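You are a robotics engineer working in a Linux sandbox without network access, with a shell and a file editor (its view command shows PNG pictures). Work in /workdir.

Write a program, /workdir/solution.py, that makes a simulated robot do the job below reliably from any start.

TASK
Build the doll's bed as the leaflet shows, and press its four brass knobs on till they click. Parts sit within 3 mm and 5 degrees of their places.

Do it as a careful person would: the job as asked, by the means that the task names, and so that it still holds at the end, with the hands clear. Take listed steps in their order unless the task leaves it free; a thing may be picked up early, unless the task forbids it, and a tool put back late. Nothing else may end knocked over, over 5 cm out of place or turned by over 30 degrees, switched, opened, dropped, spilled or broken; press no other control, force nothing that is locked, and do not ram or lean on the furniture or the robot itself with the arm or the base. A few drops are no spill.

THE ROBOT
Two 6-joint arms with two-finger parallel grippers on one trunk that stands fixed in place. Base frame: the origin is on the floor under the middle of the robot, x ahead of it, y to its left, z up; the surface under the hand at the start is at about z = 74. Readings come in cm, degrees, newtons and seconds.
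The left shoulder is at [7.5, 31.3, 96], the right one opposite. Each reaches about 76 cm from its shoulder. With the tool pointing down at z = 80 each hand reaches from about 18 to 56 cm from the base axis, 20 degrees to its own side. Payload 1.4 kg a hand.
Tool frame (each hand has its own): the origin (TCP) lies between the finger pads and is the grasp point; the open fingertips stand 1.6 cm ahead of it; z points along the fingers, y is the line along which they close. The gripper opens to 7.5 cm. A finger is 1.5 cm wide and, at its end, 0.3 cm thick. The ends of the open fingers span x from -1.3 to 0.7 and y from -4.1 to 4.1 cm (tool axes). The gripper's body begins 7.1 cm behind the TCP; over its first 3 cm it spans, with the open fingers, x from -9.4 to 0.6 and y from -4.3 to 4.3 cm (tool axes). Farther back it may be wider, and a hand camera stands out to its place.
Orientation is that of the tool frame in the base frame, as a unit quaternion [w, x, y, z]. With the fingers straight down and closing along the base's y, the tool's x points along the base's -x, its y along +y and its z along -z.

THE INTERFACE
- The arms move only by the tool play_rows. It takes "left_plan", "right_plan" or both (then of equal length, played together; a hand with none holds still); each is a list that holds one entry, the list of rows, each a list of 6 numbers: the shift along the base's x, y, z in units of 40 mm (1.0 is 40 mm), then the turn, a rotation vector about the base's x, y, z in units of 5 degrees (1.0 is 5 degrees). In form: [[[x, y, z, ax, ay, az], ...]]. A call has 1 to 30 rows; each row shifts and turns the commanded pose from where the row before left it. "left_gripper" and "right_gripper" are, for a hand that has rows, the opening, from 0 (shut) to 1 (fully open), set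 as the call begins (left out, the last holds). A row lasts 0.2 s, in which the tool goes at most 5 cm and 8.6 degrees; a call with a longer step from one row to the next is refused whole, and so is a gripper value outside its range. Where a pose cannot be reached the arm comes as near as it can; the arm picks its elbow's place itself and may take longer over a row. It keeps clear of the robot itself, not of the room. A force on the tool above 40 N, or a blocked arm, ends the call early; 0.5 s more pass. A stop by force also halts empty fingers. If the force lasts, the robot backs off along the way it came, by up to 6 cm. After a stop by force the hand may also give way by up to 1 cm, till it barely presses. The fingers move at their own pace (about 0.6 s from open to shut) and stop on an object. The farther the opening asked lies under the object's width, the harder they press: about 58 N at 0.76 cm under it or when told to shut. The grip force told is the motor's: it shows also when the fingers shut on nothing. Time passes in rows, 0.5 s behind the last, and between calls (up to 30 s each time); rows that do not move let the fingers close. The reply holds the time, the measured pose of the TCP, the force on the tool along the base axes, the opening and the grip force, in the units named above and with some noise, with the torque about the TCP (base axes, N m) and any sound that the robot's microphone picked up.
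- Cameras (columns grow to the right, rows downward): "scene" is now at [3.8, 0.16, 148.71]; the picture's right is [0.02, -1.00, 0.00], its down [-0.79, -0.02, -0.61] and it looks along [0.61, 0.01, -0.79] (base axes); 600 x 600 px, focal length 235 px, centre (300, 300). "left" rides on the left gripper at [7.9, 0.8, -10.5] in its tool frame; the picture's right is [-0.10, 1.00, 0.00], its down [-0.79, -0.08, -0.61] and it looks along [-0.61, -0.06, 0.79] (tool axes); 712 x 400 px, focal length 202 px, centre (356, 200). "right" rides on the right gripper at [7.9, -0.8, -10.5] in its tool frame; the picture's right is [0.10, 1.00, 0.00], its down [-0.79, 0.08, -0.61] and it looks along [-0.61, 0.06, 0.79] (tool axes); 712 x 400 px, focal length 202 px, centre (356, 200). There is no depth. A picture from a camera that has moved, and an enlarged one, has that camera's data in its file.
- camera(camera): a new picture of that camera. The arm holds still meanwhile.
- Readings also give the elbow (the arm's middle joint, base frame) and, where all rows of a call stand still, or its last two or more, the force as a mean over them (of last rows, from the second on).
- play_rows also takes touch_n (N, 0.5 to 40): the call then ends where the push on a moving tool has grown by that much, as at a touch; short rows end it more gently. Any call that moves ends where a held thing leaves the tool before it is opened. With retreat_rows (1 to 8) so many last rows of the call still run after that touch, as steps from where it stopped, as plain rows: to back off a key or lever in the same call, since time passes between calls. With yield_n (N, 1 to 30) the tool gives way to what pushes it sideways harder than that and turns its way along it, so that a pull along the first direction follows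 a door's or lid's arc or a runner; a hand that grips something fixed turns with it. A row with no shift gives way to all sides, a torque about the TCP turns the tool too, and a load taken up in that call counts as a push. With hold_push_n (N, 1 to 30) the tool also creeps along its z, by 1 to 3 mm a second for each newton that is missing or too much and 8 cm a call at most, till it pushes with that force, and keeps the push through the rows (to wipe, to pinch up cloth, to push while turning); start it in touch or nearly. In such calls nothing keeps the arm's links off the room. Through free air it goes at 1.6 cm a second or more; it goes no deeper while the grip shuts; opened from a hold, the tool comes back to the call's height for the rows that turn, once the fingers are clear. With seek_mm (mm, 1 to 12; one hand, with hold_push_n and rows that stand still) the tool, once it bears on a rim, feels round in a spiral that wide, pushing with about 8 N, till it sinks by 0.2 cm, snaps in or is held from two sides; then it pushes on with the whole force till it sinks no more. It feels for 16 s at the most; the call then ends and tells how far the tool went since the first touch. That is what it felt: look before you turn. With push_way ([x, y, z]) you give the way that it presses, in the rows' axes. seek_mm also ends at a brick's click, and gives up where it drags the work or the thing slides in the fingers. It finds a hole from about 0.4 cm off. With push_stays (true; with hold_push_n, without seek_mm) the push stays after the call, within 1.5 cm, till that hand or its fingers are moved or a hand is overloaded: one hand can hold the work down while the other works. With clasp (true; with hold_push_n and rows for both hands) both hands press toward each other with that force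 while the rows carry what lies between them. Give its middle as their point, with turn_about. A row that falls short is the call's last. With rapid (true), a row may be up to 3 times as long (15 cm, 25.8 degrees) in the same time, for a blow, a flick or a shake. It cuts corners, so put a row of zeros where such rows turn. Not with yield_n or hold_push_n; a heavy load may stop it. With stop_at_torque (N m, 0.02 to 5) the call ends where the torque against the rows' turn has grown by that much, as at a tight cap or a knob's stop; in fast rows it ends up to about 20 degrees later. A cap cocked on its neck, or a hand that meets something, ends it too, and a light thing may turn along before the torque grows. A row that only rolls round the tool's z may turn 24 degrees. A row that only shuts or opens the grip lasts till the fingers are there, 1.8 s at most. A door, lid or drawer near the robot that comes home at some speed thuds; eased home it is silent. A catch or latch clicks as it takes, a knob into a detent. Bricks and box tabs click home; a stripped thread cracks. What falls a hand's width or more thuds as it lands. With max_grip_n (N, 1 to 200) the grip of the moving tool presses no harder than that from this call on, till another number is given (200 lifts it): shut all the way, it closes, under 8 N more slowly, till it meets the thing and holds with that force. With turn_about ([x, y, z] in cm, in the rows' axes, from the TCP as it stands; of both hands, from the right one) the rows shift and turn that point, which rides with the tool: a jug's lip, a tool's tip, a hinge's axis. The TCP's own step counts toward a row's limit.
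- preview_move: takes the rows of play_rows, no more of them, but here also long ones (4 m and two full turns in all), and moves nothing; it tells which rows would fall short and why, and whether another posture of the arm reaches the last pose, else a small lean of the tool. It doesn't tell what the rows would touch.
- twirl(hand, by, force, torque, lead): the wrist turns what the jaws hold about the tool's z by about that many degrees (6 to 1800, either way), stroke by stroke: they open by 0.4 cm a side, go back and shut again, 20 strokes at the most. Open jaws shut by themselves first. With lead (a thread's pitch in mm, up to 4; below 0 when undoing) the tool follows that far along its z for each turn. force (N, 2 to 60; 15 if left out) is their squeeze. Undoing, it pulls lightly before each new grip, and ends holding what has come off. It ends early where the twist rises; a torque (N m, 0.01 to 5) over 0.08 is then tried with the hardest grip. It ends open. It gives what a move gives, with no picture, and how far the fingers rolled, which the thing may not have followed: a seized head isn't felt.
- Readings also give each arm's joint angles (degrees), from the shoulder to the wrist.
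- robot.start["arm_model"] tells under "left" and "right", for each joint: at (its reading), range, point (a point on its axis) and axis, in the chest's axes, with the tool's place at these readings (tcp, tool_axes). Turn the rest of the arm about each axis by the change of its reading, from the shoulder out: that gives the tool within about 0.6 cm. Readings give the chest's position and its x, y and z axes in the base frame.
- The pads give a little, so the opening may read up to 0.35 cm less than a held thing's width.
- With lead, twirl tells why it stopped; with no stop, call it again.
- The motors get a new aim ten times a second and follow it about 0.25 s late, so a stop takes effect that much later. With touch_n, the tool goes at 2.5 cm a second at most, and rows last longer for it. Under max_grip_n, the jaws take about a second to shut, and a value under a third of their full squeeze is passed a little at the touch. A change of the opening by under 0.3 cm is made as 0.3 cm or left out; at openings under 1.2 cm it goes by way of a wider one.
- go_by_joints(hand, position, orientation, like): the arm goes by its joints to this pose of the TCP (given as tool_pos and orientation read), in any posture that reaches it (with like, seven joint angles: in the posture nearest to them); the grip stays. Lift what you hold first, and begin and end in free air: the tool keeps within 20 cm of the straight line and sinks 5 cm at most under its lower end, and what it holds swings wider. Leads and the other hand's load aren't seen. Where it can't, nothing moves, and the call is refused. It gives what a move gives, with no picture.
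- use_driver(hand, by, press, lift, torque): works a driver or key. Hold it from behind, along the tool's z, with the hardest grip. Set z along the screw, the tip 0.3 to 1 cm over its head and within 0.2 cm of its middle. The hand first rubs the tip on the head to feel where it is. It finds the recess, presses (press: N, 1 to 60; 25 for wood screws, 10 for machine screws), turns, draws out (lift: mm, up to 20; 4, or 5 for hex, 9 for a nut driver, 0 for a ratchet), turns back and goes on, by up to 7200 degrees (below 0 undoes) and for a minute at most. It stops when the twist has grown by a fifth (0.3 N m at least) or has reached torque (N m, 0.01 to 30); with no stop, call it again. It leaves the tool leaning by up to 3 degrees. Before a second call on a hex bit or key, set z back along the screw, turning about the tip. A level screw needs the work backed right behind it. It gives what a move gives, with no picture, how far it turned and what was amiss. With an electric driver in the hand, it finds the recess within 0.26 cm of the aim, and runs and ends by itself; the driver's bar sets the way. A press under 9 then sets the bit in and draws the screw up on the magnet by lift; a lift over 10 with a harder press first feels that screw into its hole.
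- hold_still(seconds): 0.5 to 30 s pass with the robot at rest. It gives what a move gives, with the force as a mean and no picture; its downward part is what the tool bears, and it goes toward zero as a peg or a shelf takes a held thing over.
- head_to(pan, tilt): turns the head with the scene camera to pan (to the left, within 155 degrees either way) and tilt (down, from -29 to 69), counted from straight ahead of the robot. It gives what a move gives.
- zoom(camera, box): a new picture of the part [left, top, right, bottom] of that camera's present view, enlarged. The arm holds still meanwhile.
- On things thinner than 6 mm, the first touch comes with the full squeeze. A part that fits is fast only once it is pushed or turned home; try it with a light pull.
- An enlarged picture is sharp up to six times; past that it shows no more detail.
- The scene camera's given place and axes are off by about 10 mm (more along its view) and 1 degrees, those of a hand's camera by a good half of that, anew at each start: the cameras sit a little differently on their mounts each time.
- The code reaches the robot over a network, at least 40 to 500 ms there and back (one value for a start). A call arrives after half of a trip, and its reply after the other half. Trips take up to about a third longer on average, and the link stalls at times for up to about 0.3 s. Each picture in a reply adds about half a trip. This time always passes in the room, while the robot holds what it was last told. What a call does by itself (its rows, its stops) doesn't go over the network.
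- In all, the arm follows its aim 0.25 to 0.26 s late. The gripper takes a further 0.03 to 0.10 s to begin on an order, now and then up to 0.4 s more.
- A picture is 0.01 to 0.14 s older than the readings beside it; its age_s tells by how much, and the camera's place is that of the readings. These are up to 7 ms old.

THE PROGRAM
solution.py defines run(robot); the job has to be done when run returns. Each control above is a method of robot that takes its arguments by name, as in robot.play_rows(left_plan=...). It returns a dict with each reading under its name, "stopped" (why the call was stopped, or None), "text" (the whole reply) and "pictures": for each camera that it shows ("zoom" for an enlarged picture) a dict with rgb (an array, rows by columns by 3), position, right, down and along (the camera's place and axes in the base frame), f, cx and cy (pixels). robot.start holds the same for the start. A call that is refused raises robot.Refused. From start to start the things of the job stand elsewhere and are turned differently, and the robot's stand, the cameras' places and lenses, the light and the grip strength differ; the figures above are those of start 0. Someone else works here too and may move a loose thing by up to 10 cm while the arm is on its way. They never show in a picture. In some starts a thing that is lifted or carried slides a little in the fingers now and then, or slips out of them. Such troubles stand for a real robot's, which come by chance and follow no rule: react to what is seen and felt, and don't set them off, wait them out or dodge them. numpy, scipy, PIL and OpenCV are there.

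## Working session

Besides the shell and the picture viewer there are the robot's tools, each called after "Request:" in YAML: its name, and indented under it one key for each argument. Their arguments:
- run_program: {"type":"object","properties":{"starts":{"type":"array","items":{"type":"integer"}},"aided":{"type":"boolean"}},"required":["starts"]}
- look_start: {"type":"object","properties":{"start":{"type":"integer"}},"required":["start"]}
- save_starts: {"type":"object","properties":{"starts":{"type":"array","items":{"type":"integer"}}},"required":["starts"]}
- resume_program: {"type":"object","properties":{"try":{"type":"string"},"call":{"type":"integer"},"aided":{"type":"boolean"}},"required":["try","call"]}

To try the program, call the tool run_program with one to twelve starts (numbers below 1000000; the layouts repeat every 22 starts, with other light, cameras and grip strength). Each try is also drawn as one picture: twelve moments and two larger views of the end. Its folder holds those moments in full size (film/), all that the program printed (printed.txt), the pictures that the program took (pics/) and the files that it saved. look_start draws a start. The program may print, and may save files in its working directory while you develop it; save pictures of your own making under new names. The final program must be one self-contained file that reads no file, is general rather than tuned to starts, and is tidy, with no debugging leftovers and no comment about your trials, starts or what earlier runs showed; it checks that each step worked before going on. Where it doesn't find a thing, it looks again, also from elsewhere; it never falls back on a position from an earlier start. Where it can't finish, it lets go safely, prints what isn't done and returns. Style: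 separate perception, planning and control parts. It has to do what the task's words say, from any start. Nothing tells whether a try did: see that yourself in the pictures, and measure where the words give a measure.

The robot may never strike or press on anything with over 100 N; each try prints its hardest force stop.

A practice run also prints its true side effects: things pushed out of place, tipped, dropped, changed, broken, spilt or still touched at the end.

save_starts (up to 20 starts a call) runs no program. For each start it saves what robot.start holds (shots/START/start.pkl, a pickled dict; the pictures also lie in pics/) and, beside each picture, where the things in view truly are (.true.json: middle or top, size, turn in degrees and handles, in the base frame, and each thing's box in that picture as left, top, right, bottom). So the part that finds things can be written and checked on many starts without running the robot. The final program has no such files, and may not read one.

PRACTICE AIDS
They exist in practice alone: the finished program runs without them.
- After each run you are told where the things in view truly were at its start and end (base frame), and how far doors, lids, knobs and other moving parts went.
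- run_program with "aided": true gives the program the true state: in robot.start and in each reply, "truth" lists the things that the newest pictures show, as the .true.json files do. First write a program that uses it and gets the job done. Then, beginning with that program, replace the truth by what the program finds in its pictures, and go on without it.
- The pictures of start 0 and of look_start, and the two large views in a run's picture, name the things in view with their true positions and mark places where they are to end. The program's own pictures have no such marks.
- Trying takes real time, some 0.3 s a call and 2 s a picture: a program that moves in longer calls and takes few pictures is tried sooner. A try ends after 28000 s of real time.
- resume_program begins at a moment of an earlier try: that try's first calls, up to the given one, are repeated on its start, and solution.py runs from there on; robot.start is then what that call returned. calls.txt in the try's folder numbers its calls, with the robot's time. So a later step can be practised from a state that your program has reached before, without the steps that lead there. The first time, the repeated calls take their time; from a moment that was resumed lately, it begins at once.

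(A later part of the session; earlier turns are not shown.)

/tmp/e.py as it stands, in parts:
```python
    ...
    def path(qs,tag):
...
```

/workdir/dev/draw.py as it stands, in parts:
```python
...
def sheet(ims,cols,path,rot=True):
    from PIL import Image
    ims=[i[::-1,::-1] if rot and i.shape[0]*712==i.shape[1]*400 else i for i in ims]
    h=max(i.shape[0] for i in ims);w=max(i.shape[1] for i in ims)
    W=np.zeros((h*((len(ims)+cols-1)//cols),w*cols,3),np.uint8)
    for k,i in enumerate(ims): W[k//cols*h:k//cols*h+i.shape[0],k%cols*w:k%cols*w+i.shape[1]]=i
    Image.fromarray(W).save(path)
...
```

```bash
cd /workdir; cat src/c_fit.py; cat dev/env.py dev/util.py dev/draw.py dev/truth.py dev/kin.py dev/base.py
```

```text
# ======================================================================================
# Perception: fitting models to the edges in pictures
# ======================================================================================

class View:
    """A picture with the frame of its camera (x right, y down, z along)."""

    BINS = 8

    def __init__(self, picture, camera):
        self.rgb = np.ascontiguousarray(picture["rgb"])
        self.camera = camera
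        self.f = float(picture["f"])
        self.centre = np.array([picture["cx"], picture["cy"]], float) - 0.5
        self.size = np.array(self.rgb.shape[1::-1])
        self.log = np.log(self.rgb.astype(np.float32) + 24)
        self.smooth = cv2.GaussianBlur(self.log, (0, 0), 0.9)
        self._edge_maps = {}

    def project(self, points):
        """Pixels and depths of points."""
        local = self.camera.pose.inv(points)
        depth = local[..., 2]
        return self.centre + self.f * local[..., :2] / np.maximum(depth, 0.1)[..., None], depth

    def shows(self, points, border=2):
        pixels, depth = self.project(points)
        return (depth > 1) & np.all((pixels > border) & (pixels < self.size - 1 - border), -1)

    def rays(self, pixels):
        flat = (np.asarray(pixels, float) - self.centre) / self.f
        return np.concatenate([flat, np.ones_like(flat[..., :1])], -1) @ self.camera.pose.R.T

    def on_level(self, pixels, z):
        rays, eye = self.rays(pixels), self.camera.pose.p
        return eye + rays * ((z - eye[2]) / rays[..., 2:])

    def edge_map(self, shrink):
        """Edge strength for each direction of the normal, in a shrunken picture."""
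        if shrink not in self._edge_maps:
            small = cv2.resize(self.smooth, None, fx=1 / shrink, fy=1 / shrink,
                               interpolation=cv2.INTER_AREA)
            gx, gy = (cv2.Sobel(small, cv2.CV_32F, a, 1 - a, scale=1 / 8) for a in (1, 0))
            total = np.ones((1, 3), np.float32)
            xx, yy, xy = (cv2.transform(a * b, total) for a, b in ((gx, gx), (gy, gy), (gx, gy)))
            power = np.sqrt(xx + yy) + 1e-6
            strength = power / (power + 0.09)
            c, s = (xx - yy) / power ** 2, 2 * xy / power ** 2
            maps = []
            for angle in np.arange(self.BINS) * 2 * np.pi / self.BINS:
                match = np.maximum(c * np.float32(np.cos(angle)) + s * np.float32(np.sin(angle)), 0)
                maps.append(np.pad(cv2.GaussianBlur(strength * match ** 2, (0, 0), 0.8), 1))
            self._edge_maps[shrink] = np.array(maps)
        return self._edge_maps[shrink]

    def edges_across(self, pixels, normals, reach, keep=4):
        """Offsets and strengths of the clearest edges along each normal."""
        step = max(1.0, reach / 14)
        along = np.arange(-np.ceil(reach / step) - 2, np.ceil(reach / step) + 3) * step
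        tangents = normals[:, ::-1] * (1, -1)
        image = self.smooth if step < 1.5 else cv2.GaussianBlur(self.log, (0, 0), 0.6 * step)
        profile = 0
        for side in (-2.0, 0.0, 2.0):
            grid = (pixels + side * tangents)[:, None] + along[:, None] * normals[:, None]
            profile = profile + cv2.remap(image, grid.astype(np.float32), None, cv2.INTER_LINEAR,
                                          borderMode=cv2.BORDER_REPLICATE) / 3
        slope = np.linalg.norm(profile[:, 2:] - profile[:, :-2], axis=2) / 2
        before, here, after = slope[:, :-2], slope[:, 1:-1], slope[:, 2:]
        peaks = np.where((here >= before) & (here > after), here, 0)
        fine = 0.5 * (before - after) / np.minimum(before - 2 * here + after, -1e-9)
        best = np.argsort(-peaks, axis=1)[:, :keep]
        offsets = np.take_along_axis(along[2:-2] + step * np.clip(fine, -1, 1), best, 1)
        peaks = np.take_along_axis(peaks, best, 1) ** 2
        return offsets, peaks / (peaks + 0.05 ** 2)


class Outline:
    """Points on the edges of one body that one view shows."""

    def __init__(self, view, body, others, spacing):
        self.view, self.body = view, body
        solid, pose, eye = body.solid, body.pose, view.camera.pose.p
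        sight = pose.inv(eye) - solid.points
        face_a, face_b = (np.sum(sight * n, 1) > 0 for n in (solid.normals_a, solid.normals_b))
        index = np.flatnonzero((face_a ^ face_b) | (solid.sharp & face_a))
        index = index[view.shows(pose(solid.points[index]), 3)]
        self.points, self.tangents = solid.points[index], solid.tangents[index]
        self.rim = (face_a ^ face_b)[index]
        pixels, normals, length = self.image()
        direction = np.round(np.arctan2(normals[:, 1], normals[:, 0]) / np.pi * 6) % 6
        cell = np.floor(pixels / spacing)
        key = ((cell[:, 0] * 1000 + cell[:, 1]) * 6 + direction) * 64 + self._line_keys()
        index = np.unique(key, return_index=True)[1]
        index = index[length[index] > 0.2]
        for other in others:
            if len(index):
                into = other.pose.inv
                grow = -0.015 if other is body else other.solid.veil
                index = index[~other.solid.hides((into @ pose)(self.points[index]), into(eye), grow)]
        self.points, self.tangents, self.rim = (
            a[index] for a in (self.points, self.tangents, self.rim))

    def _line_keys(self):
        foot = self.points - np.sum(self.points * self.tangents, 1)[:, None] * self.tangents
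        return np.round(foot @ (3.1, 7.3, 11.7)) % 64

    def image(self):
        """Pixels, unit normals in the picture, and foreshortening of the edge points."""
        pose = self.body.pose
        pixels, depth = self.view.project(pose(self.points))
        way = self.view.project(pose(self.points + 0.01 * self.tangents))[0] - pixels
        length = np.linalg.norm(way, axis=1) * depth / (0.01 * self.view.f)
        return pixels, unit(way)[:, ::-1] * (1, -1), length

    def motion(self, free):
        """Pixel motion of each point for a unit step of each unknown."""
        points, camera = self.body.pose(self.points), self.view.camera.pose
        local = camera.inv(points)
        columns = []
        for frame, basis in free.items():
            sign = self.body.rides_on(frame) - self.view.camera.rides_on(frame)
            axes = np.eye(3) if frame.parent is None else frame.parent.pose.R
            shift, turn = (axes @ basis[:3]).T, (axes @ basis[3:]).T
            columns.append(sign * (shift + cross(turn[None], (points - frame.pose.p)[:, None])))
        move = np.concatenate(columns, 1) @ camera.R
        flat = local[:, None, :2] / local[:, None, 2:]
        return (move[..., :2] - flat * move[..., 2:]) * (self.view.f / local[:, 2, None, None])


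def freedom(shift, turn):
    """Independent uncertainties of a pose: cm along, and degrees about, its parent's axes."""
    basis = np.diag(np.r_[np.broadcast_to(shift, 3), np.radians(np.broadcast_to(turn, 3))])
    return basis[:, basis.any(0)]


def on_table(shift, turn):
    return freedom((shift, shift, 0), (0, 0, turn))


class Fit:
    """Moves frames, each within its uncertainty, till the bodies' edges meet the pictures'."""

    MODEL_ERROR = 0.035

    def __init__(self, views, bodies, free, screens=(), spacing=9):
        self.views, self.bodies, self.free, self.spacing = views, list(bodies), free, spacing
        self.screens = self.bodies + [s for s in screens if s not in self.bodies]
        self.start = {frame: frame.local for frame in free}
        ends = np.cumsum([basis.shape[1] for basis in free.values()])
        self.slots = {f: slice(e - b.shape[1], e) for (f, b), e in zip(free.items(), ends)}
        self.x = np.zeros(ends[-1])
        self.covariance = np.eye(ends[-1])
        self.support = {}

    def set(self, x):
        self.x = x
        for frame, basis in self.free.items():
            twist, start = basis @ x[self.slots[frame]], self.start[frame]
            frame.local = Pose(start.p + twist[:3], rot_vec(twist[3:]) @ start.R)

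    def undo(self):
        self.set(np.zeros_like(self.x))

    def outlines(self, spacing):
        found = [Outline(view, body, self.screens, spacing)
                 for view in self.views for body in self.bodies]
        return [outline for outline in found if len(outline.points) > 2]

    def search(self, tries=2500, most=260):
        """Coarse search for the best overlay within the uncertainties; returns its score."""
        random = np.random.default_rng(0)
        outlines = self.outlines(self.spacing)
        if not outlines:
            return 0.0
        sets = []
        for outline in outlines:
            pixels, normals, _ = outline.image()
            pick = random.permutation(len(pixels))[:max(25, most // len(outlines))]
            angle = np.arctan2(normals[pick, 1], normals[pick, 0])
            bins = np.round(angle / np.pi * View.BINS).astype(int) % View.BINS
            sets.append((outline.view, pixels[pick], bins, outline.motion(self.free)[pick]))
        count = sum(len(pixels) for _, pixels, _, _ in sets)
        spread = sum(np.einsum("nka,nla->kl", m, m) for *_, m in sets) / count
        power, axes = np.linalg.eigh(spread)
        reach = np.sqrt(np.maximum(power, 1e-9))
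        blur = max(1.5, reach.max() / 3.5)
        steps = (random.normal(size=(tries, len(reach))) * 1.2 * reach / np.hypot(reach, blur)) @ axes.T
        while True:
            score = -0.004 * np.sum((self.x + steps) ** 2, 1)
            for view, pixels, bins, motion in sets:
                own = np.sqrt(np.mean(np.sum(motion ** 2, (1, 2))) / reach.dot(reach))
                shrink = int(2 ** np.clip(np.round(np.log2(blur * own / 1.3 + 1e-9)), 0, 4))
                maps = view.edge_map(shrink)
                spots = [np.clip((pixels[:, a] + steps @ motion[..., a].T + 0.5) / shrink + 1,
                                 0, maps.shape[2 - a] - 1).astype(np.int32) for a in (0, 1)]
                score = score + maps[bins, spots[1], spots[0]].sum(1) / count
            order = np.argsort(-score)
            if blur <= 1.5:
                self.set(self.x + steps[order[0]])
                return float(score[order[0]])
            wander = np.minimum(1.0 * blur / reach, 0.8)
            blur = max(1.5, blur / 1.6)
            parents = steps[order[(random.random(tries // 2) ** 2 * tries / 25).astype(int)]]
            steps = np.vstack([steps[order[:20]],
                               parents + (random.normal(size=parents.shape) * wander) @ axes.T])

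    def refine(self, reaches=(8, 4)):
        """Least squares on the nearest edges; `support` then tells how well each body fits."""
        for reach in reaches:
            outlines = self.outlines(self.spacing)
            if not outlines:
                self.support = {}
                return self
            rows, found, noise = [], [], []
            for outline in outlines:
                pixels, normals, _ = outline.image()
                depth = outline.view.project(outline.body.pose(outline.points))[1]
                blurred = np.hypot(0.6, self.MODEL_ERROR * outline.view.f / depth)
                rows.append(np.einsum("nka,na->nk", outline.motion(self.free), normals))
                found.append(outline.view.edges_across(pixels, normals,
                                                       max(reach, 2.5 * np.median(blurred))))
                noise.append(blurred)
            rows, noise = np.vstack(rows), np.concatenate(noise)
            offsets, strength = (np.vstack(part) for part in zip(*found))
            step = np.zeros_like(self.x)
            for width in np.geomspace(reach / 2, reach / 8, 6):
                miss = offsets - (rows @ step)[:, None]
                like = strength * np.exp(-0.5 * miss ** 2 / (width ** 2 + noise[:, None] ** 2))
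                like /= like.sum(1, keepdims=True) + 0.25
                weight = like.sum(1) / noise ** 2 / 3
                normal = rows.T @ (rows * weight[:, None]) + np.eye(len(step))
                pull = rows.T @ (np.sum(like * offsets, 1) / noise ** 2 / 3) - self.x
                step = np.linalg.solve(normal, pull)
            self.set(self.x + step)
        self.covariance = np.linalg.inv(normal)
        hits = np.split(like.sum(1) / 0.8, np.cumsum([len(o.points) for o in outlines])[:-1])
        self.support = {}
        for outline, hit in zip(outlines, hits):
            self.support.setdefault(outline.body, []).extend(hit)
        return self

    def quality(self, body=None):
        """Share of a body's edge points (or of all) that lie on an edge in the pictures."""
        hits = [h for b, own in self.support.items() if body in (None, b) for h in own]
        return float(np.sum(hits) / (len(hits) + 4))

    def seen(self, body):
        return len(self.support.get(body, ()))
import os; os.environ['OMP_NUM_THREADS']=os.environ['OPENBLAS_NUM_THREADS']='1'
from util import *
globals().update({k:v for k,v in load_src().items() if k!='__name__'})
exec(open('/workdir/dev/draw.py').read()); exec(open('/workdir/dev/truth.py').read())
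import sys,glob,json,pickle,os,time
import numpy as np
np.set_printoptions(precision=2,suppress=True,linewidth=200)
from PIL import Image
def load_src(names=None):
    g={'__name__':'sol'}
    for f in sorted(glob.glob('/workdir/src/*.py')):
        if names is None or os.path.basename(f)[0] in names: exec(compile(open(f).read(),f,'exec'),g)
    return g
def load_pic(path):
    path=path[:-4] if path.endswith('.png') else path
    d=json.load(open(path+'.json')); d['rgb']=np.array(Image.open(path+'.png').convert('RGB')); return d
def cam_pose(p):
    u,_,vt=np.linalg.svd(np.c_[p['right'],p['down'],p['along']]); return Pose(p['position'],u@vt)
def overlay(view,bodies,screens=(),spacing=4,scale=1,col=(0,255,255)):
    im=cv2.resize(view.rgb,None,fx=scale,fy=scale,interpolation=cv2.INTER_CUBIC) if scale!=1 else view.rgb.copy()
    for b in bodies:
        o=Outline(view,b,list(bodies)+[s for s in screens if s not in bodies],spacing)
        if len(o.points)==0: continue
        for u in (o.image()[0]+.5)*scale-.5:
            im[int(np.clip(round(u[1]),0,im.shape[0]-1)),int(np.clip(round(u[0]),0,im.shape[1]-1))]=col
    return im
def sheet(ims,cols,path,rot=True):
    from PIL import Image
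    ims=[i[::-1,::-1] if rot and i.shape[0]*712==i.shape[1]*400 else i for i in ims]
    h=max(i.shape[0] for i in ims);w=max(i.shape[1] for i in ims)
    W=np.zeros((h*((len(ims)+cols-1)//cols),w*cols,3),np.uint8)
    for k,i in enumerate(ims): W[k//cols*h:k//cols*h+i.shape[0],k%cols*w:k%cols*w+i.shape[1]]=i
    Image.fromarray(W).save(path)
def rectify(view,pose,axis,level,r0,r1,ppc=100,grid=.5):
    a=np.arange(r0[0],r0[1],1/ppc); b=np.arange(r1[1],r1[0],-1/ppc); A,Bq=np.meshgrid(a,b)
    P=np.insert(np.stack([A,Bq],-1),axis,level,axis=-1)
    px=view.project(pose(P))[0].astype(np.float32)
    im=cv2.remap(view.rgb,px,None,cv2.INTER_CUBIC); im=(255*(im/255.)**.7).astype(np.uint8); ov=im.copy()
    for x in np.arange(np.ceil(r0[0]/grid)*grid,r0[1],grid):
        u=int(round((x-r0[0])*ppc)); cv2.line(ov,(u,0),(u,len(b)),(0,255,255),1); cv2.putText(im,'%g'%round(x,2),(u+2,10),0,.35,(255,255,255))
    for y in np.arange(np.ceil(r1[0]/grid)*grid,r1[1],grid):
        u=int(round((r1[1]-y)*ppc)); cv2.line(ov,(0,u),(len(a),u),(0,255,255),1); cv2.putText(im,'%g'%round(y,2),(0,u-2),0,.35,(255,255,255))
    return cv2.addWeighted(im,.65,ov,.35,0)
KIND={'tall bed end':'tall end','short bed end':'short end','side rail':'rail','bed slat':'slat','green felt board':'board','tall heart panel':'tall panel','short heart panel':'short panel','panel holder':'holder','bed knob':'knob'}
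def truth_all(s):
    th={}
    for c in ['scene','left','right']:
        for t in json.load(open(f'/workdir/shots/{s%22}/pics/000_{c}.true.json'))['things']: th[(t['name'],tuple(t['centre']))]=t
    th=list(th.values()); tp=[t for t in th if t['name']=='tall heart panel'][0]['centre']; bx,by=tp[0]+.5,tp[1]+36
    th=[t for t in th if t['name'] not in('tall bed end','green felt board','panel holder')]
    th+=[dict(name='tall bed end',centre=[bx+7,by+13.5,83.5],yaw=-90,tilt=0,foot_top_z=[74.9,92.2]),dict(name='green felt board',centre=[bx,by,74.4],yaw=-90,tilt=0,foot_top_z=[74.9,74.9]),dict(name='panel holder',centre=[bx-.5,by-33.5,76.3],yaw=-90,tilt=0,foot_top_z=[74.9,77.7])]
    return th
def true_bodies(s):
    B=[]
    for t in truth_all(s):
        if t['name']!='bed knob' and t['tilt']==0:
            k=KIND[t['name']]
            f=Frame(flat_pose(*t['centre'][:2],t['foot_top_z'][0],t['yaw']+(0 if k in('rail','slat') else 90)),None,SOLIDS[k]); f.name=k; B.append(f)
    return B
import numpy as np
from scipy.spatial.transform import Rotation as Rot
def unit(v):
    v=np.asarray(v,float); return v/np.linalg.norm(v)
def rotv(v):
    return Rot.from_rotvec(v).as_matrix()
def rot(axis,deg):
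    x,y,z=axis; a=np.radians(deg); c,s=np.cos(a),np.sin(a); k=1-c
    return np.array([[c+x*x*k,x*y*k-z*s,x*z*k+y*s],[y*x*k+z*s,c+y*y*k,y*z*k-x*s],[z*x*k-y*s,z*y*k+x*s,c+z*z*k]])
def logr(R): return Rot.from_matrix(R).as_rotvec()
def q2R(q): return Rot.from_quat([q[1],q[2],q[3],q[0]]).as_matrix()
class Arm:
    def __init__(s,m,chest):
        ix=[0,1,3,4,5,6]
        s.at=np.array(m['at'])[ix]; s.rng=np.array(m['range'])[ix]
        s.pt=np.array(m['point'])[ix]+chest; s.ax=np.array([unit(m['axis'][i]) for i in ix])
        s.tcp=np.array(m['tcp'])+chest
        u,_,vt=np.linalg.svd(np.array(m['tool_axes']).T); s.R0=u@vt
    def fk(s,q,full=False):
        R=np.eye(3);t=np.zeros(3);P=[];A=[]
        for i in range(6):
            P.append(R@s.pt[i]+t);A.append(R@s.ax[i])
            r=rot(s.ax[i],q[i]-s.at[i]); t=t+R@(s.pt[i]-r@s.pt[i]); R=R@r
        p=R@s.tcp+t
        return (p,R@s.R0,np.array(P),np.array(A)) if full else (p,R@s.R0)
    def ik(s,p,R,q0,n=60):
        q=np.array(q0,float)
        for _ in range(n):
            pp,RR,P,A=s.fk(q,True)
            e=np.r_[p-pp,10*logr(R@RR.T)]
            if np.linalg.norm(e)<1e-2:break
            J=np.vstack([np.cross(A,pp-P).T,10*A.T])
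            d=np.degrees(np.linalg.solve(J.T@J+0.3*np.eye(6),J.T@e))
            d*=min(1,20/np.abs(d).max())
            q=np.clip(q+d,s.rng[:,0],s.rng[:,1])
        return q,np.linalg.norm(e)
np.set_printoptions(precision=2,suppress=True,linewidth=200)
def toolR(yaw,tilt=0,side=0):
    """yaw: heading of -x_tool; tilt: lean of fingers toward the heading"""
    return rot((0,0,1),yaw)@rot((0,1,0),-tilt)@rot((1,0,0),side)@np.diag([-1.,1,-1])
class Bot:
    def __init__(s,robot):
        s.r=robot; s.last=robot.start; s.cmd={}
        for h in('left','right'): s.cmd[h]=s.pose(h)
    def pose(s,h): return np.array(s.last[h+'_tool_pos']),q2R(s.last[h+'_orientation'])
    def go(s,h,p=None,R=None,grip=None,step=4.,astep=8.,tail=0,v=True,**kw):
        p0,R0=s.cmd[h]
        p=p0 if p is None else np.array(p,float); R=R0 if R is None else R
        w=np.degrees(logr(R@R0.T)); d=p-p0
        n=max(1,int(np.ceil(max(np.linalg.norm(d)/step,np.linalg.norm(w)/astep))))
        rows=[[*map(float,d/n/4),*map(float,w/n/5)]]*n+[[0.]*6]*tail
        while rows:
            a={h+'_plan':[rows[:30]]}; rows=rows[30:]
            if grip is not None:a[h+'_gripper']=grip
            s.last=s.r.play_rows(**a,**kw)
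        s.cmd[h]=(p,R)
        pm,Rm=s.pose(h)
        if v: print(h,'t',s.last['time'],'cmd',p,'err',pm-p,np.degrees(logr(Rm@R.T)),'F',s.last[h+'_contact_force'],'w',s.last[h+'_width'],s.last[h+'_grip_force'],s.last['stopped'],list(s.last.get('pictures',{})))
        return s.last
    def jgo(s,h,p,R,v=True):
        x,y,z,w=Rot.from_matrix(R).as_quat()
        s.last=s.r.go_by_joints(hand=h,position=[float(a) for a in p],orientation=[float(w),float(x),float(y),float(z)])
        p=np.array(p,float); s.cmd[h]=(p,R)
        pm,Rm=s.pose(h)
        if v: print('J',h,'t',s.last['time'],'cmd',p,'err',pm-p,np.degrees(logr(Rm@R.T)),'F',s.last[h+'_contact_force'],s.last['stopped'])
        return s.last
    def snap(s,cam):
        r=s.r.camera(camera=cam); s.pic=r['pictures'][cam]; s.truth=r.get('truth'); return s.pic
    def zat(s,cam,P,z=4):
        p=s.pic; d=np.array(P)-p['position']; H,W=p['rgb'].shape[:2]
        u=p['cx']+p['f']*(d@p['right'])/(d@p['along']); v=p['cy']+p['f']*(d@p['down'])/(d@p['along'])
        w,h=W/z/2,H/z/2; u=np.clip(u,w,W-w); v=np.clip(v,h,H-h)
        return s.r.zoom(camera=cam,box=[int(u-w),int(v-h),int(u+w),int(v+h)])['pictures']['zoom']
```

View /workdir/start0/pics/000_scene.png

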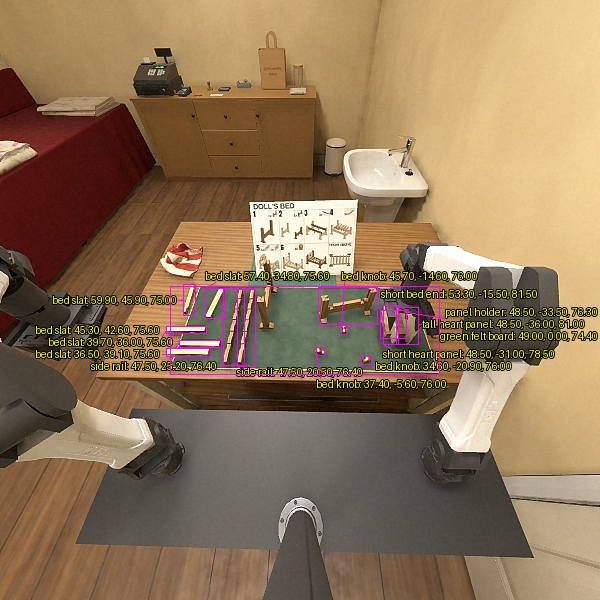

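```bash
cd /workdir; cat dev/param.py; cat solution.py | tail -60; ls runs/008_start17 runs/008_start17/pics | head -50; cat dev/mont.py
```

```text
P0=dict(px=8.5,pw=1.1,pd=1.1,hs=12.6,ht=16.6,gw=.4,gx=8.0,gz=7.6,fl=2.6,f0=.5,f1=1.3,bt=.6,b0=3.6,b1=7.6,nx=5.8,nw=.7,nz=6.2,nc=.2,ncz=.2,pr=.3,ph=.7,pc=.25,pt=.2,pgx=8.5,
 rx=13.5,rw=.7,rz=1.5,rc=.0,rcz=.01,sp=4.6,sw=1.1,sz=2.5,sc=.2,scz=.2,
 lt=.9,lb=5.1,lc=.2,lcz=.3,lw=1.0,
 bi=.4,
 ps=9.0,pa=7.0,pb=9.8,pch=.3,pchz=.3,qs=4.,qb=4.8)
P0.update(gx=7.9,rx=13.5,rw=.7,rz=1.5,sp=4.8,sw=1.06,sz=2.4,sc=.15,scz=.15,lb=5.2,ps=8.9,pa=6.8,qs=4.7,qb=5.4,b0=3.2,b1=7.2,nz=5.7,nx=5.9,f1=1.0)
def m_end(P,h):
    g=type('o',(),P); o,i=g.px+g.pw,g.px-g.pw
    half=[box(g.gx,o,-g.pd,g.pd,g.f1,h),box(i,g.gx,g.gw,g.pd,g.f1,h),box(i,g.gx,-g.pd,-g.gw,g.f1,h),box(i,g.gx,-g.gw,g.gw,g.f1,g.gz),
      prism([(-g.fl,0),(g.fl,0),(g.fl,g.f0),(g.pd,g.f1),(-g.pd,g.f1),(-g.fl,g.f0)],0,i,o),
      prism([(g.nx+g.nw,g.nz),(i,g.nz),(i,g.b1),(g.nx+g.nw+g.nc,g.b1),(g.nx+g.nw,g.b1-g.ncz)],1,-g.bt,g.bt),
      lathe([(g.pr,h),(g.pr,h+g.ph-g.pc),(g.pt,h+g.ph)],16)+(g.pgx,0,0)]
    a=g.nx-g.nw
    return Solid(mirrored(half)+[box(-i,i,-g.bt,g.bt,g.b0,g.nz),prism([(-a,g.nz),(a,g.nz),(a,g.b1-g.ncz),(a-g.nc,g.b1),(g.nc-a,g.b1),(-a,g.b1-g.ncz)],1,-g.bt,g.bt)])
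def m_rail(P):
    g=type('o',(),P); L=15.2; a=g.rx-g.rw; b=g.rx+g.rw
    def tooth(x0,x1,c1=None):
        c1=g.sc if c1 is None else c1
        return prism([(x0,g.sz),(x1,g.sz),(x1,3-g.scz),(x1-c1,3),(x0+g.sc,3),(x0,3-g.scz)],1,-.6,.6)
    half=[prism([(b+g.rc,0),(L,0),(L,g.rz),(b,g.rz),(b,g.rcz)],1,-.6,.6),tooth(g.sw,g.sp-g.sw),tooth(g.sp+g.sw,2*g.sp-g.sw),tooth(2*g.sp+g.sw,L,0)]
    return Solid(mirrored(half)+[prism([(g.rc-a,0),(a-g.rc,0),(a,g.rcz),(a,g.rz),(-a,g.rz),(-a,g.rcz)],1,-.6,.6),box(-L,L,-.6,.6,g.rz,g.sz)])
def m_slat(P):
    g=type('o',(),P); z=1.5-g.lt
    return Solid([box(-7,7,-1,1,z,1.5),prism([(g.lc-g.lb,0),(g.lb-g.lc,0),(g.lb,g.lcz),(g.lb,z),(-g.lb,z),(-g.lb,g.lcz)],1,-g.lw,g.lw)])
def m_board(P):
    x,y=18-P['bi'],44-P['bi']; c=[(-x,-y,0),(x,-y,0),(x,y,0),(-x,y,0)]
    return Solid([box(-18,18,-44,44,-.9,0)],[(c[k],c[(k+1)%4],(0,0,1.)) for k in range(4)],spacing=.25)
def m_panel(P,tall):
    g=type('o',(),P); H=11.1 if tall else 6.1; s,b=(g.ps,g.pb) if tall else (g.qs,g.qb)
    xs=np.linspace(-g.pa,g.pa,13); arc=[(x,b+(H-b)*(1-(x/g.pa)**2)) for x in xs]
    return Solid([prism([(g.pch-7.9,0),(7.9-g.pch,0),(7.9,g.pchz),(7.9,s),(-7.9,s),(-7.9,g.pchz)],1,-.3,.3),prism([(-g.pa,s),(g.pa,s)]+arc,1,-.3,.3)])
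def m_holder(P):
    return Solid([box(-5,5,-4.5,4.5,0,.6),box(-5,5,-4.5,-2.9,.6,2.8),box(-5,5,2.9,4.5,.6,2.8),box(-5,5,-2.1,2.1,.6,2.8)])
def models(P):
    return {'tall bed end':m_end(P,P['ht']),'short bed end':m_end(P,P['hs']),'side rail':m_rail(P),'bed slat':m_slat(P),'green felt board':m_board(P),'tall heart panel':m_panel(P,1),'short heart panel':m_panel(P,0),'panel holder':m_holder(P)}
def truth_all(s):
    th={}
    for c in ['scene','left','right']:
        for t in json.load(open(f'/workdir/shots/{s%22}/pics/000_{c}.true.json'))['things']: th[(t['name'],tuple(t['centre']))]=t
    th=list(th.values()); tp=[t for t in th if t['name']=='tall heart panel'][0]['centre']; bx,by=tp[0]+.5,tp[1]+36
    th=[t for t in th if t['name'] not in('tall bed end','green felt board','panel holder')]
    th+=[dict(name='tall bed end',centre=[bx+7,by+13.5,83.5],yaw=-90,tilt=0,foot_top_z=[74.9,92.2]),dict(name='green felt board',centre=[bx,by,74.4],yaw=-90,tilt=0,foot_top_z=[74.9,74.9]),dict(name='panel holder',centre=[bx-.5,by-33.5,76.3],yaw=-90,tilt=0,foot_top_z=[74.9,77.7])]
    return th
def true_bodies(s,M):
    B=[]
    for t in truth_all(s):
        if t['name'] in M and t['tilt']==0:
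            f=Frame(flat_pose(*t['centre'][:2],t['foot_top_z'][0],t['yaw']+(0 if t['name'] in('side rail','bed slat') else 90)),None,M[t['name']]); f.name=t['name']; B.append(f)
    return B
        s.last=s.r.go_by_joints(hand=h,position=[float(a) for a in p],orientation=[float(w),float(x),float(y),float(z)])
        p=np.array(p,float); s.cmd[h]=(p,R)
        pm,Rm=s.pose(h)
        if v: print('J',h,'t',s.last['time'],'cmd',p,'err',pm-p,np.degrees(logr(Rm@R.T)),'F',s.last[h+'_contact_force'],s.last['stopped'])
        return s.last
    def snap(s,cam):
        r=s.r.camera(camera=cam); s.pic=r['pictures'][cam]; s.truth=r.get('truth'); return s.pic
    def zat(s,cam,P,z=4):
        p=s.pic; d=np.array(P)-p['position']; H,W=p['rgb'].shape[:2]
        u=p['cx']+p['f']*(d@p['right'])/(d@p['along']); v=p['cy']+p['f']*(d@p['down'])/(d@p['along'])
        w,h=W/z/2,H/z/2; u=np.clip(u,w,W-w); v=np.clip(v,h,H-h)
        return s.r.zoom(camera=cam,box=[int(u-w),int(v-h),int(u+w),int(v+h)])['pictures']['zoom']
import pickle,time
IX=[0,1,3,4,5,6]
def run(robot):
    t00=time.time()
    b=Bot(robot); H=['left','right']
    A={h:Arm(robot.start['arm_model'][h],np.array([0,0,96.])) for h in H}
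    log=[]
    def qm(h):
        q=np.array(b.last[h+'_joint angles'])[IX]; p,R,P,Ax=A[h].fk(q,True); pm,Rm=b.pose(h)
        J=np.vstack([np.cross(Ax,p-P).T*np.pi/180/.012,Ax.T/.05,np.eye(6)/.04]); e=np.r_[(pm-p)/.012,np.degrees(logr(Rm@R.T))/.05,np.zeros(6)]
        return q+np.linalg.lstsq(J,e,rcond=None)[0]
    qc={}
    for h,s in zip(H,(1,-1)):
        p=np.array([42,s*20,98.]);R=toolR(-s*20,25)
        b.jgo(h,p,R,v=False); qc[h]=A[h].ik(p,R,qm(h))[0]
    def path(qs,tag):
        a={}; q0={h:qm(h) for h in H}
        for h in H:
            p0,R0=A[h].fk(qc[h]); rows=[]
            for q in qs[h]:
                p,R=A[h].fk(q); rows.append([*map(float,(p-p0)/4),*map(float,np.degrees(logr(R@R0.T))/5)]); p0,R0=p,R
            a[h+'_plan']=[rows]; qc[h]=qs[h][-1]
        b.last=robot.play_rows(**a)
        if 'out of reach' in b.last['text'] or b.last['stopped']: print(tag,b.last['text'])
        log.append(dict(tag=tag,t=b.last['time'],q0=q0,q={h:qm(h) for h in H},qs=qs))
    path({h:[qc[h]]*2 for h in H},'rest')
    bias=np.array([0,-.2,-.15,0,0,0]); f=np.array([.45,1.35,1.3,1.7,1.0,.85])
    path({h:[qm(h)+bias] for h in H},'centre')
    for name,mask in (('146',[1,0,0,1,0,1]),('25',[0,1,0,0,1,0]),('3',[0,0,1,0,0,0])):
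        mask=np.array(mask,float)
        for hold in (2,3):
          for sg in (1,-1):
            for ex in ((0,.2,.4,.6,1.) if hold==2 else (0,.3,.6)):
                if name=='3' and hold==3: continue
                path({h:[qm(h)+bias+sg*mask*(f+ex)]*hold+[qm(h)+bias] for h in H},(name,hold,sg,ex))
    path({h:[qc[h]]*2 for h in H},'rest')
    pickle.dump(log,open('log.pkl','wb'))
    for h in H: b.cmd[h]=A[h].fk(qc[h])
    G=[]
    def shot(cam,box=None):
        r=robot.zoom(camera=cam,box=box) if box else robot.camera(camera=cam)
        G.append(dict(cam=cam,pic=list(r['pictures'].values())[0],last={k:v for k,v in b.last.items() if k not in('pictures','truth')}))
    b.jgo('left',[36,14,97],toolR(0,0),v=False); b.jgo('right',[34,-8,100],toolR(75,65),v=False)
    for yaw,g in ((0,1),(0,.5),(0,.0),(-45,.5),(-85,1),(50,1)):
        b.go('left',R=toolR(yaw,0),grip=g,tail=5,v=False)
        shot('right'); shot('right',[213,60,498,220]); shot('left'); shot('left',[196,150,516,330])
    pickle.dump(G,open('grip.pkl','wb'))
    print('real',time.time()-t00)
runs/008_start17:
calls.txt
film
film.png
grip.pkl
log.pkl
pics
printed.txt
solution.py

runs/008_start17/pics:
000_left.json
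000_left.png
000_right.json
000_right.png
000_scene.json
000_scene.png
062_right.json
062_right.png
063_zoom.json
063_zoom.png
064_left.json
064_left.png
065_zoom.json
065_zoom.png
068_right.json
068_right.png
069_zoom.json
069_zoom.png
070_left.json
070_left.png
071_zoom.json
071_zoom.png
073_right.json
073_right.png
074_zoom.json
074_zoom.png
075_left.json
075_left.png
076_zoom.json
076_zoom.png
079_right.json
079_right.png
080_zoom.json
080_zoom.png
081_left.json
081_left.png
082_zoom.json
082_zoom.png
084_right.json
import sys
from PIL import Image, ImageDraw
# usage: mont.py out cols [r] files...   (r rotates hand pictures by 180)
out=sys.argv[1]; cols=int(sys.argv[2]); fs=sys.argv[3:]; rot=False; sc=1
if fs[0]=='r': rot=True; fs=fs[1:]
if fs[0].startswith('s='): sc=float(fs[0][2:]); fs=fs[1:]
ims=[Image.open(f).convert('RGB') for f in fs]
ims=[i.rotate(180) if rot and i.width!=i.height else i for i in ims]
if sc!=1: ims=[i.resize((int(i.width*sc),int(i.height*sc)),Image.LANCZOS) for i in ims]
w=max(i.width for i in ims);h=max(i.height for i in ims)
W=Image.new('RGB',(w*cols,h*((len(ims)+cols-1)//cols)))
for k,i in enumerate(ims):
    ImageDraw.Draw(i).text((3,3),fs[k].split('/')[-1],fill=(255,255,0)); W.paste(i,((k%cols)*w,(k//cols)*h))
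W.save(out)
```

```bash
cd /workdir/dev; cat > /tmp/g1.py <<'E'
import sys; sys.path.insert(0,'/workdir/dev')
from env import *
G=pickle.load(open('/workdir/runs/008_start17/grip.pkl','rb'))
for i,g in enumerate(G): print(i,g['cam'],g['pic']['rgb'].shape,round(g['pic']['f'],1),round(g['pic']['cx'],1),round(g['pic']['cy'],1),g['last']['left_width'])
sheet([G[i]['pic']['rgb'] for i in (2,3,6,7,10,11)],2,'/tmp/a.png',rot=False)
sheet([G[i]['pic']['rgb'] for i in (1,5,9,13,17,21)],2,'/tmp/b.png',rot=True)
E
python /tmp/g1.py
```

```text
0 right (400, 712, 3) 201.5 356.0 200.0 7.5
1 right (400, 712, 3) 503.5 357.2 349.9 7.5
2 left (400, 712, 3) 201.5 356.0 200.0 7.5
3 left (400, 712, 3) 447.9 356.0 111.1 7.5
4 right (400, 712, 3) 201.5 356.0 200.0 3.8
5 right (400, 712, 3) 503.5 357.2 349.9 3.8
6 left (400, 712, 3) 201.5 356.0 200.0 3.8
7 left (400, 712, 3) 447.9 356.0 111.1 3.8
8 right (400, 712, 3) 201.5 356.0 200.0 0.0
9 right (400, 712, 3) 503.5 357.2 349.9 0.0
10 left (400, 712, 3) 201.5 356.0 200.0 0.0
11 left (400, 712, 3) 447.9 356.0 111.1 0.0
12 right (400, 712, 3) 201.5 356.0 200.0 3.8
13 right (400, 712, 3) 503.5 357.2 349.9 3.8
14 left (400, 712, 3) 201.5 356.0 200.0 3.8
15 left (400, 712, 3) 447.9 356.0 111.1 3.8
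16 right (400, 712, 3) 201.5 356.0 200.0 7.5
17 right (400, 712, 3) 503.5 357.2 349.9 7.5
18 left (400, 712, 3) 201.5 356.0 200.0 7.5
19 left (400, 712, 3) 447.9 356.0 111.1 7.5
20 right (400, 712, 3) 201.5 356.0 200.0 7.5
21 right (400, 712, 3) 503.5 357.2 349.9 7.5
22 left (400, 712, 3) 201.5 356.0 200.0 7.5
23 left (400, 712, 3) 447.9 356.0 111.1 7.5
```

View /tmp/a.png

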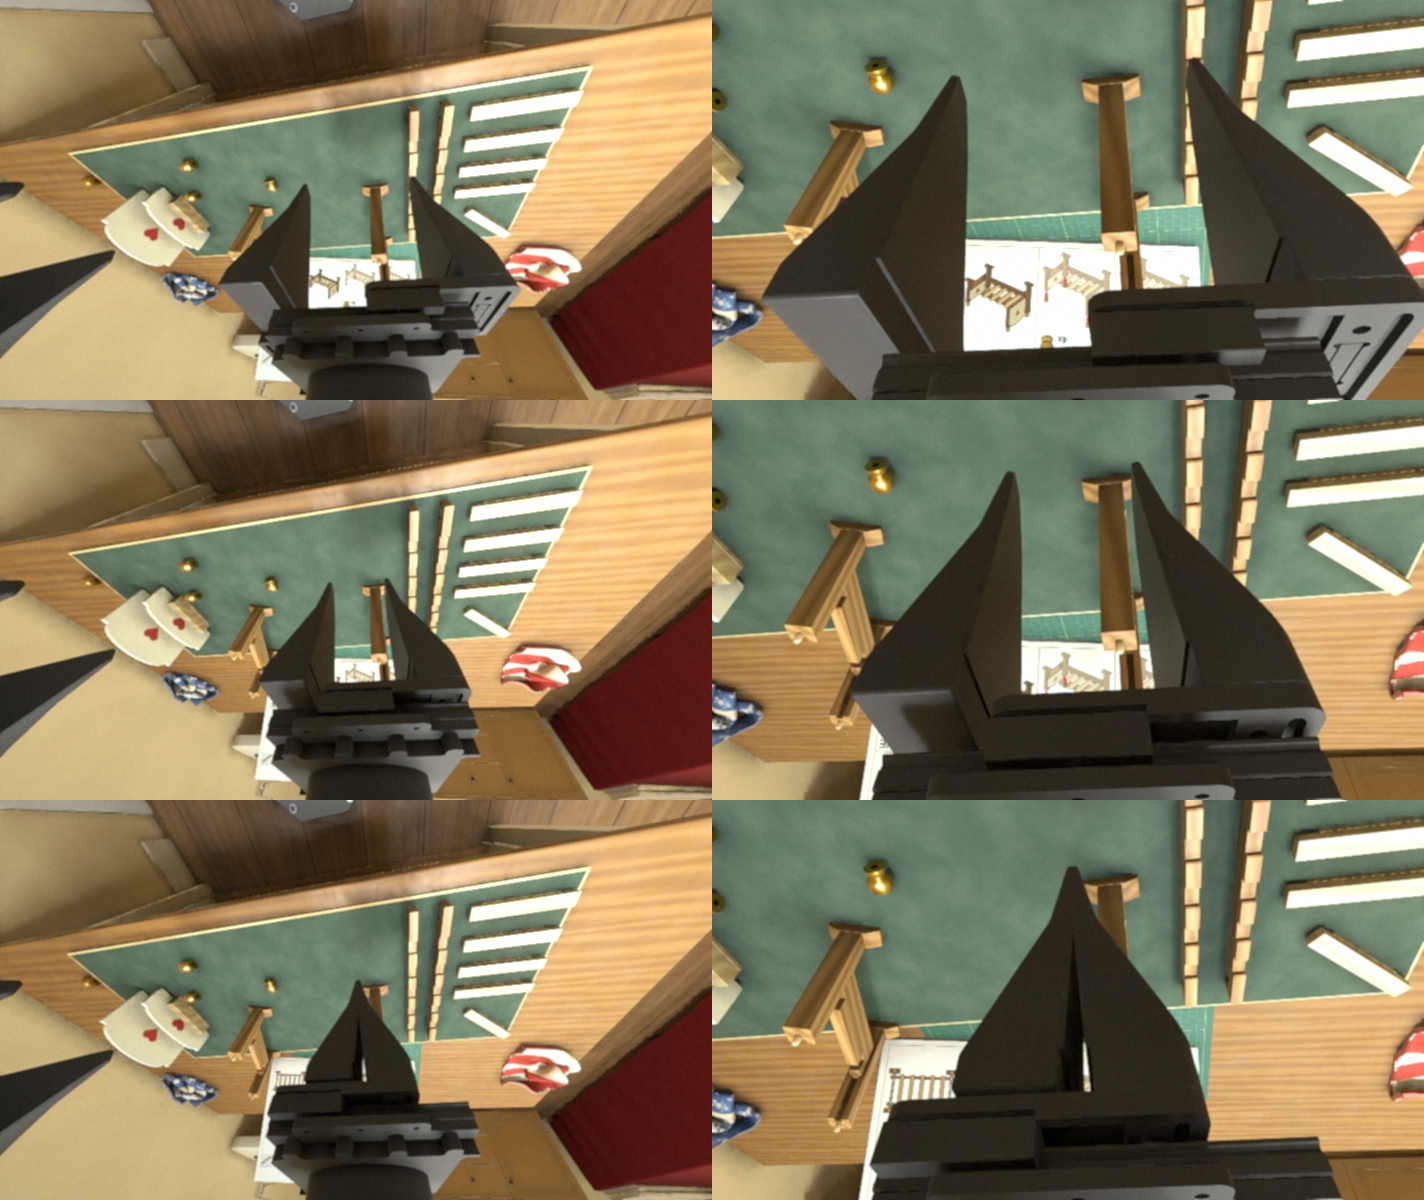

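View /tmp/b.png

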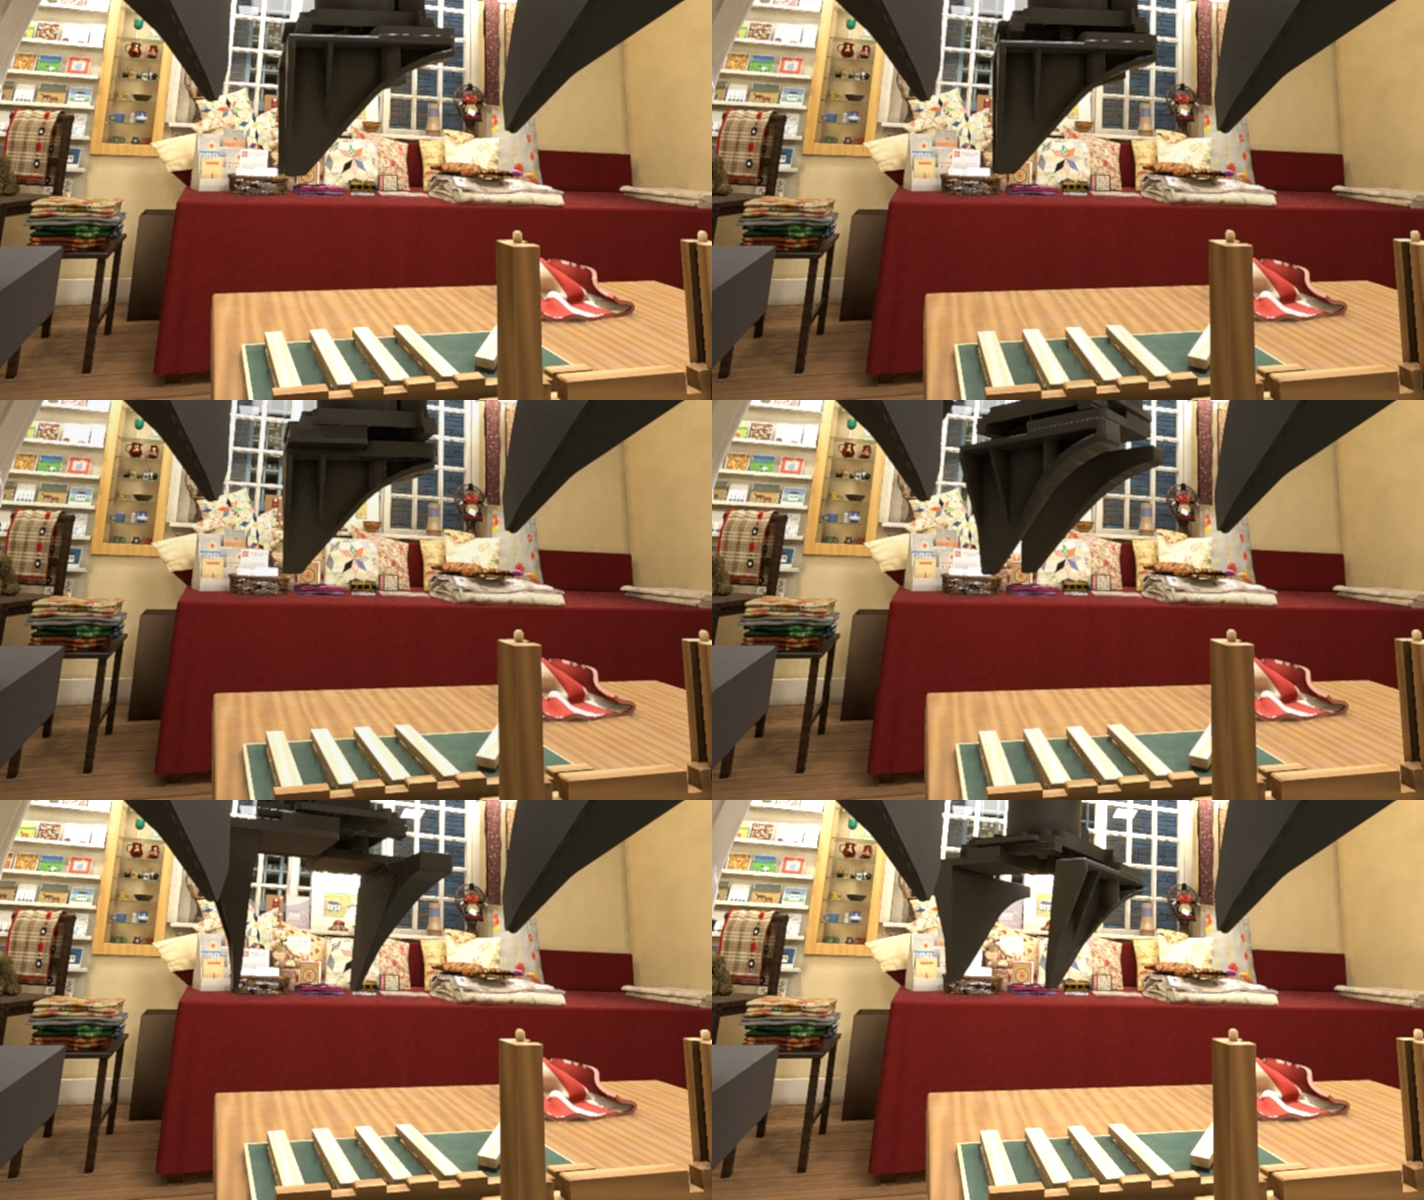

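```bash
cd /workdir/dev; cat > /tmp/g1.py <<'E'
import sys; sys.path.insert(0,'/workdir/dev')
from env import *
G=pickle.load(open('/workdir/runs/008_start1/grip.pkl','rb'))
ims=[]
for i in (0,8,12,16,20):
    im=G[i]['pic']['rgb'][::-1,::-1][100:290,280:460]
    im=(255*(im/255.)**.55).astype(np.uint8)
    ims.append(cv2.resize(im,None,fx=2.6,fy=2.6,interpolation=cv2.INTER_CUBIC))
sheet(ims,3,'/tmp/a.png',rot=False)
E
python /tmp/g1.py; python mont.py /tmp/b.png 2 /workdir/runs/008_start1/film/$(ls /workdir/runs/008_start1/film | sed -n 10p) /workdir/runs/008_start1/film/$(ls /workdir/runs/008_start1/film | tail -1); ls /workdir/runs/008_start1/film
```

```text
00_0s.png
01_6s.png
02_17s.png
03_23s.png
04_28s.png
05_40s.png
06_46s.png
07_57s.png
08_63s.png
09_68s.png
10_83s.png
11_84s.png
```

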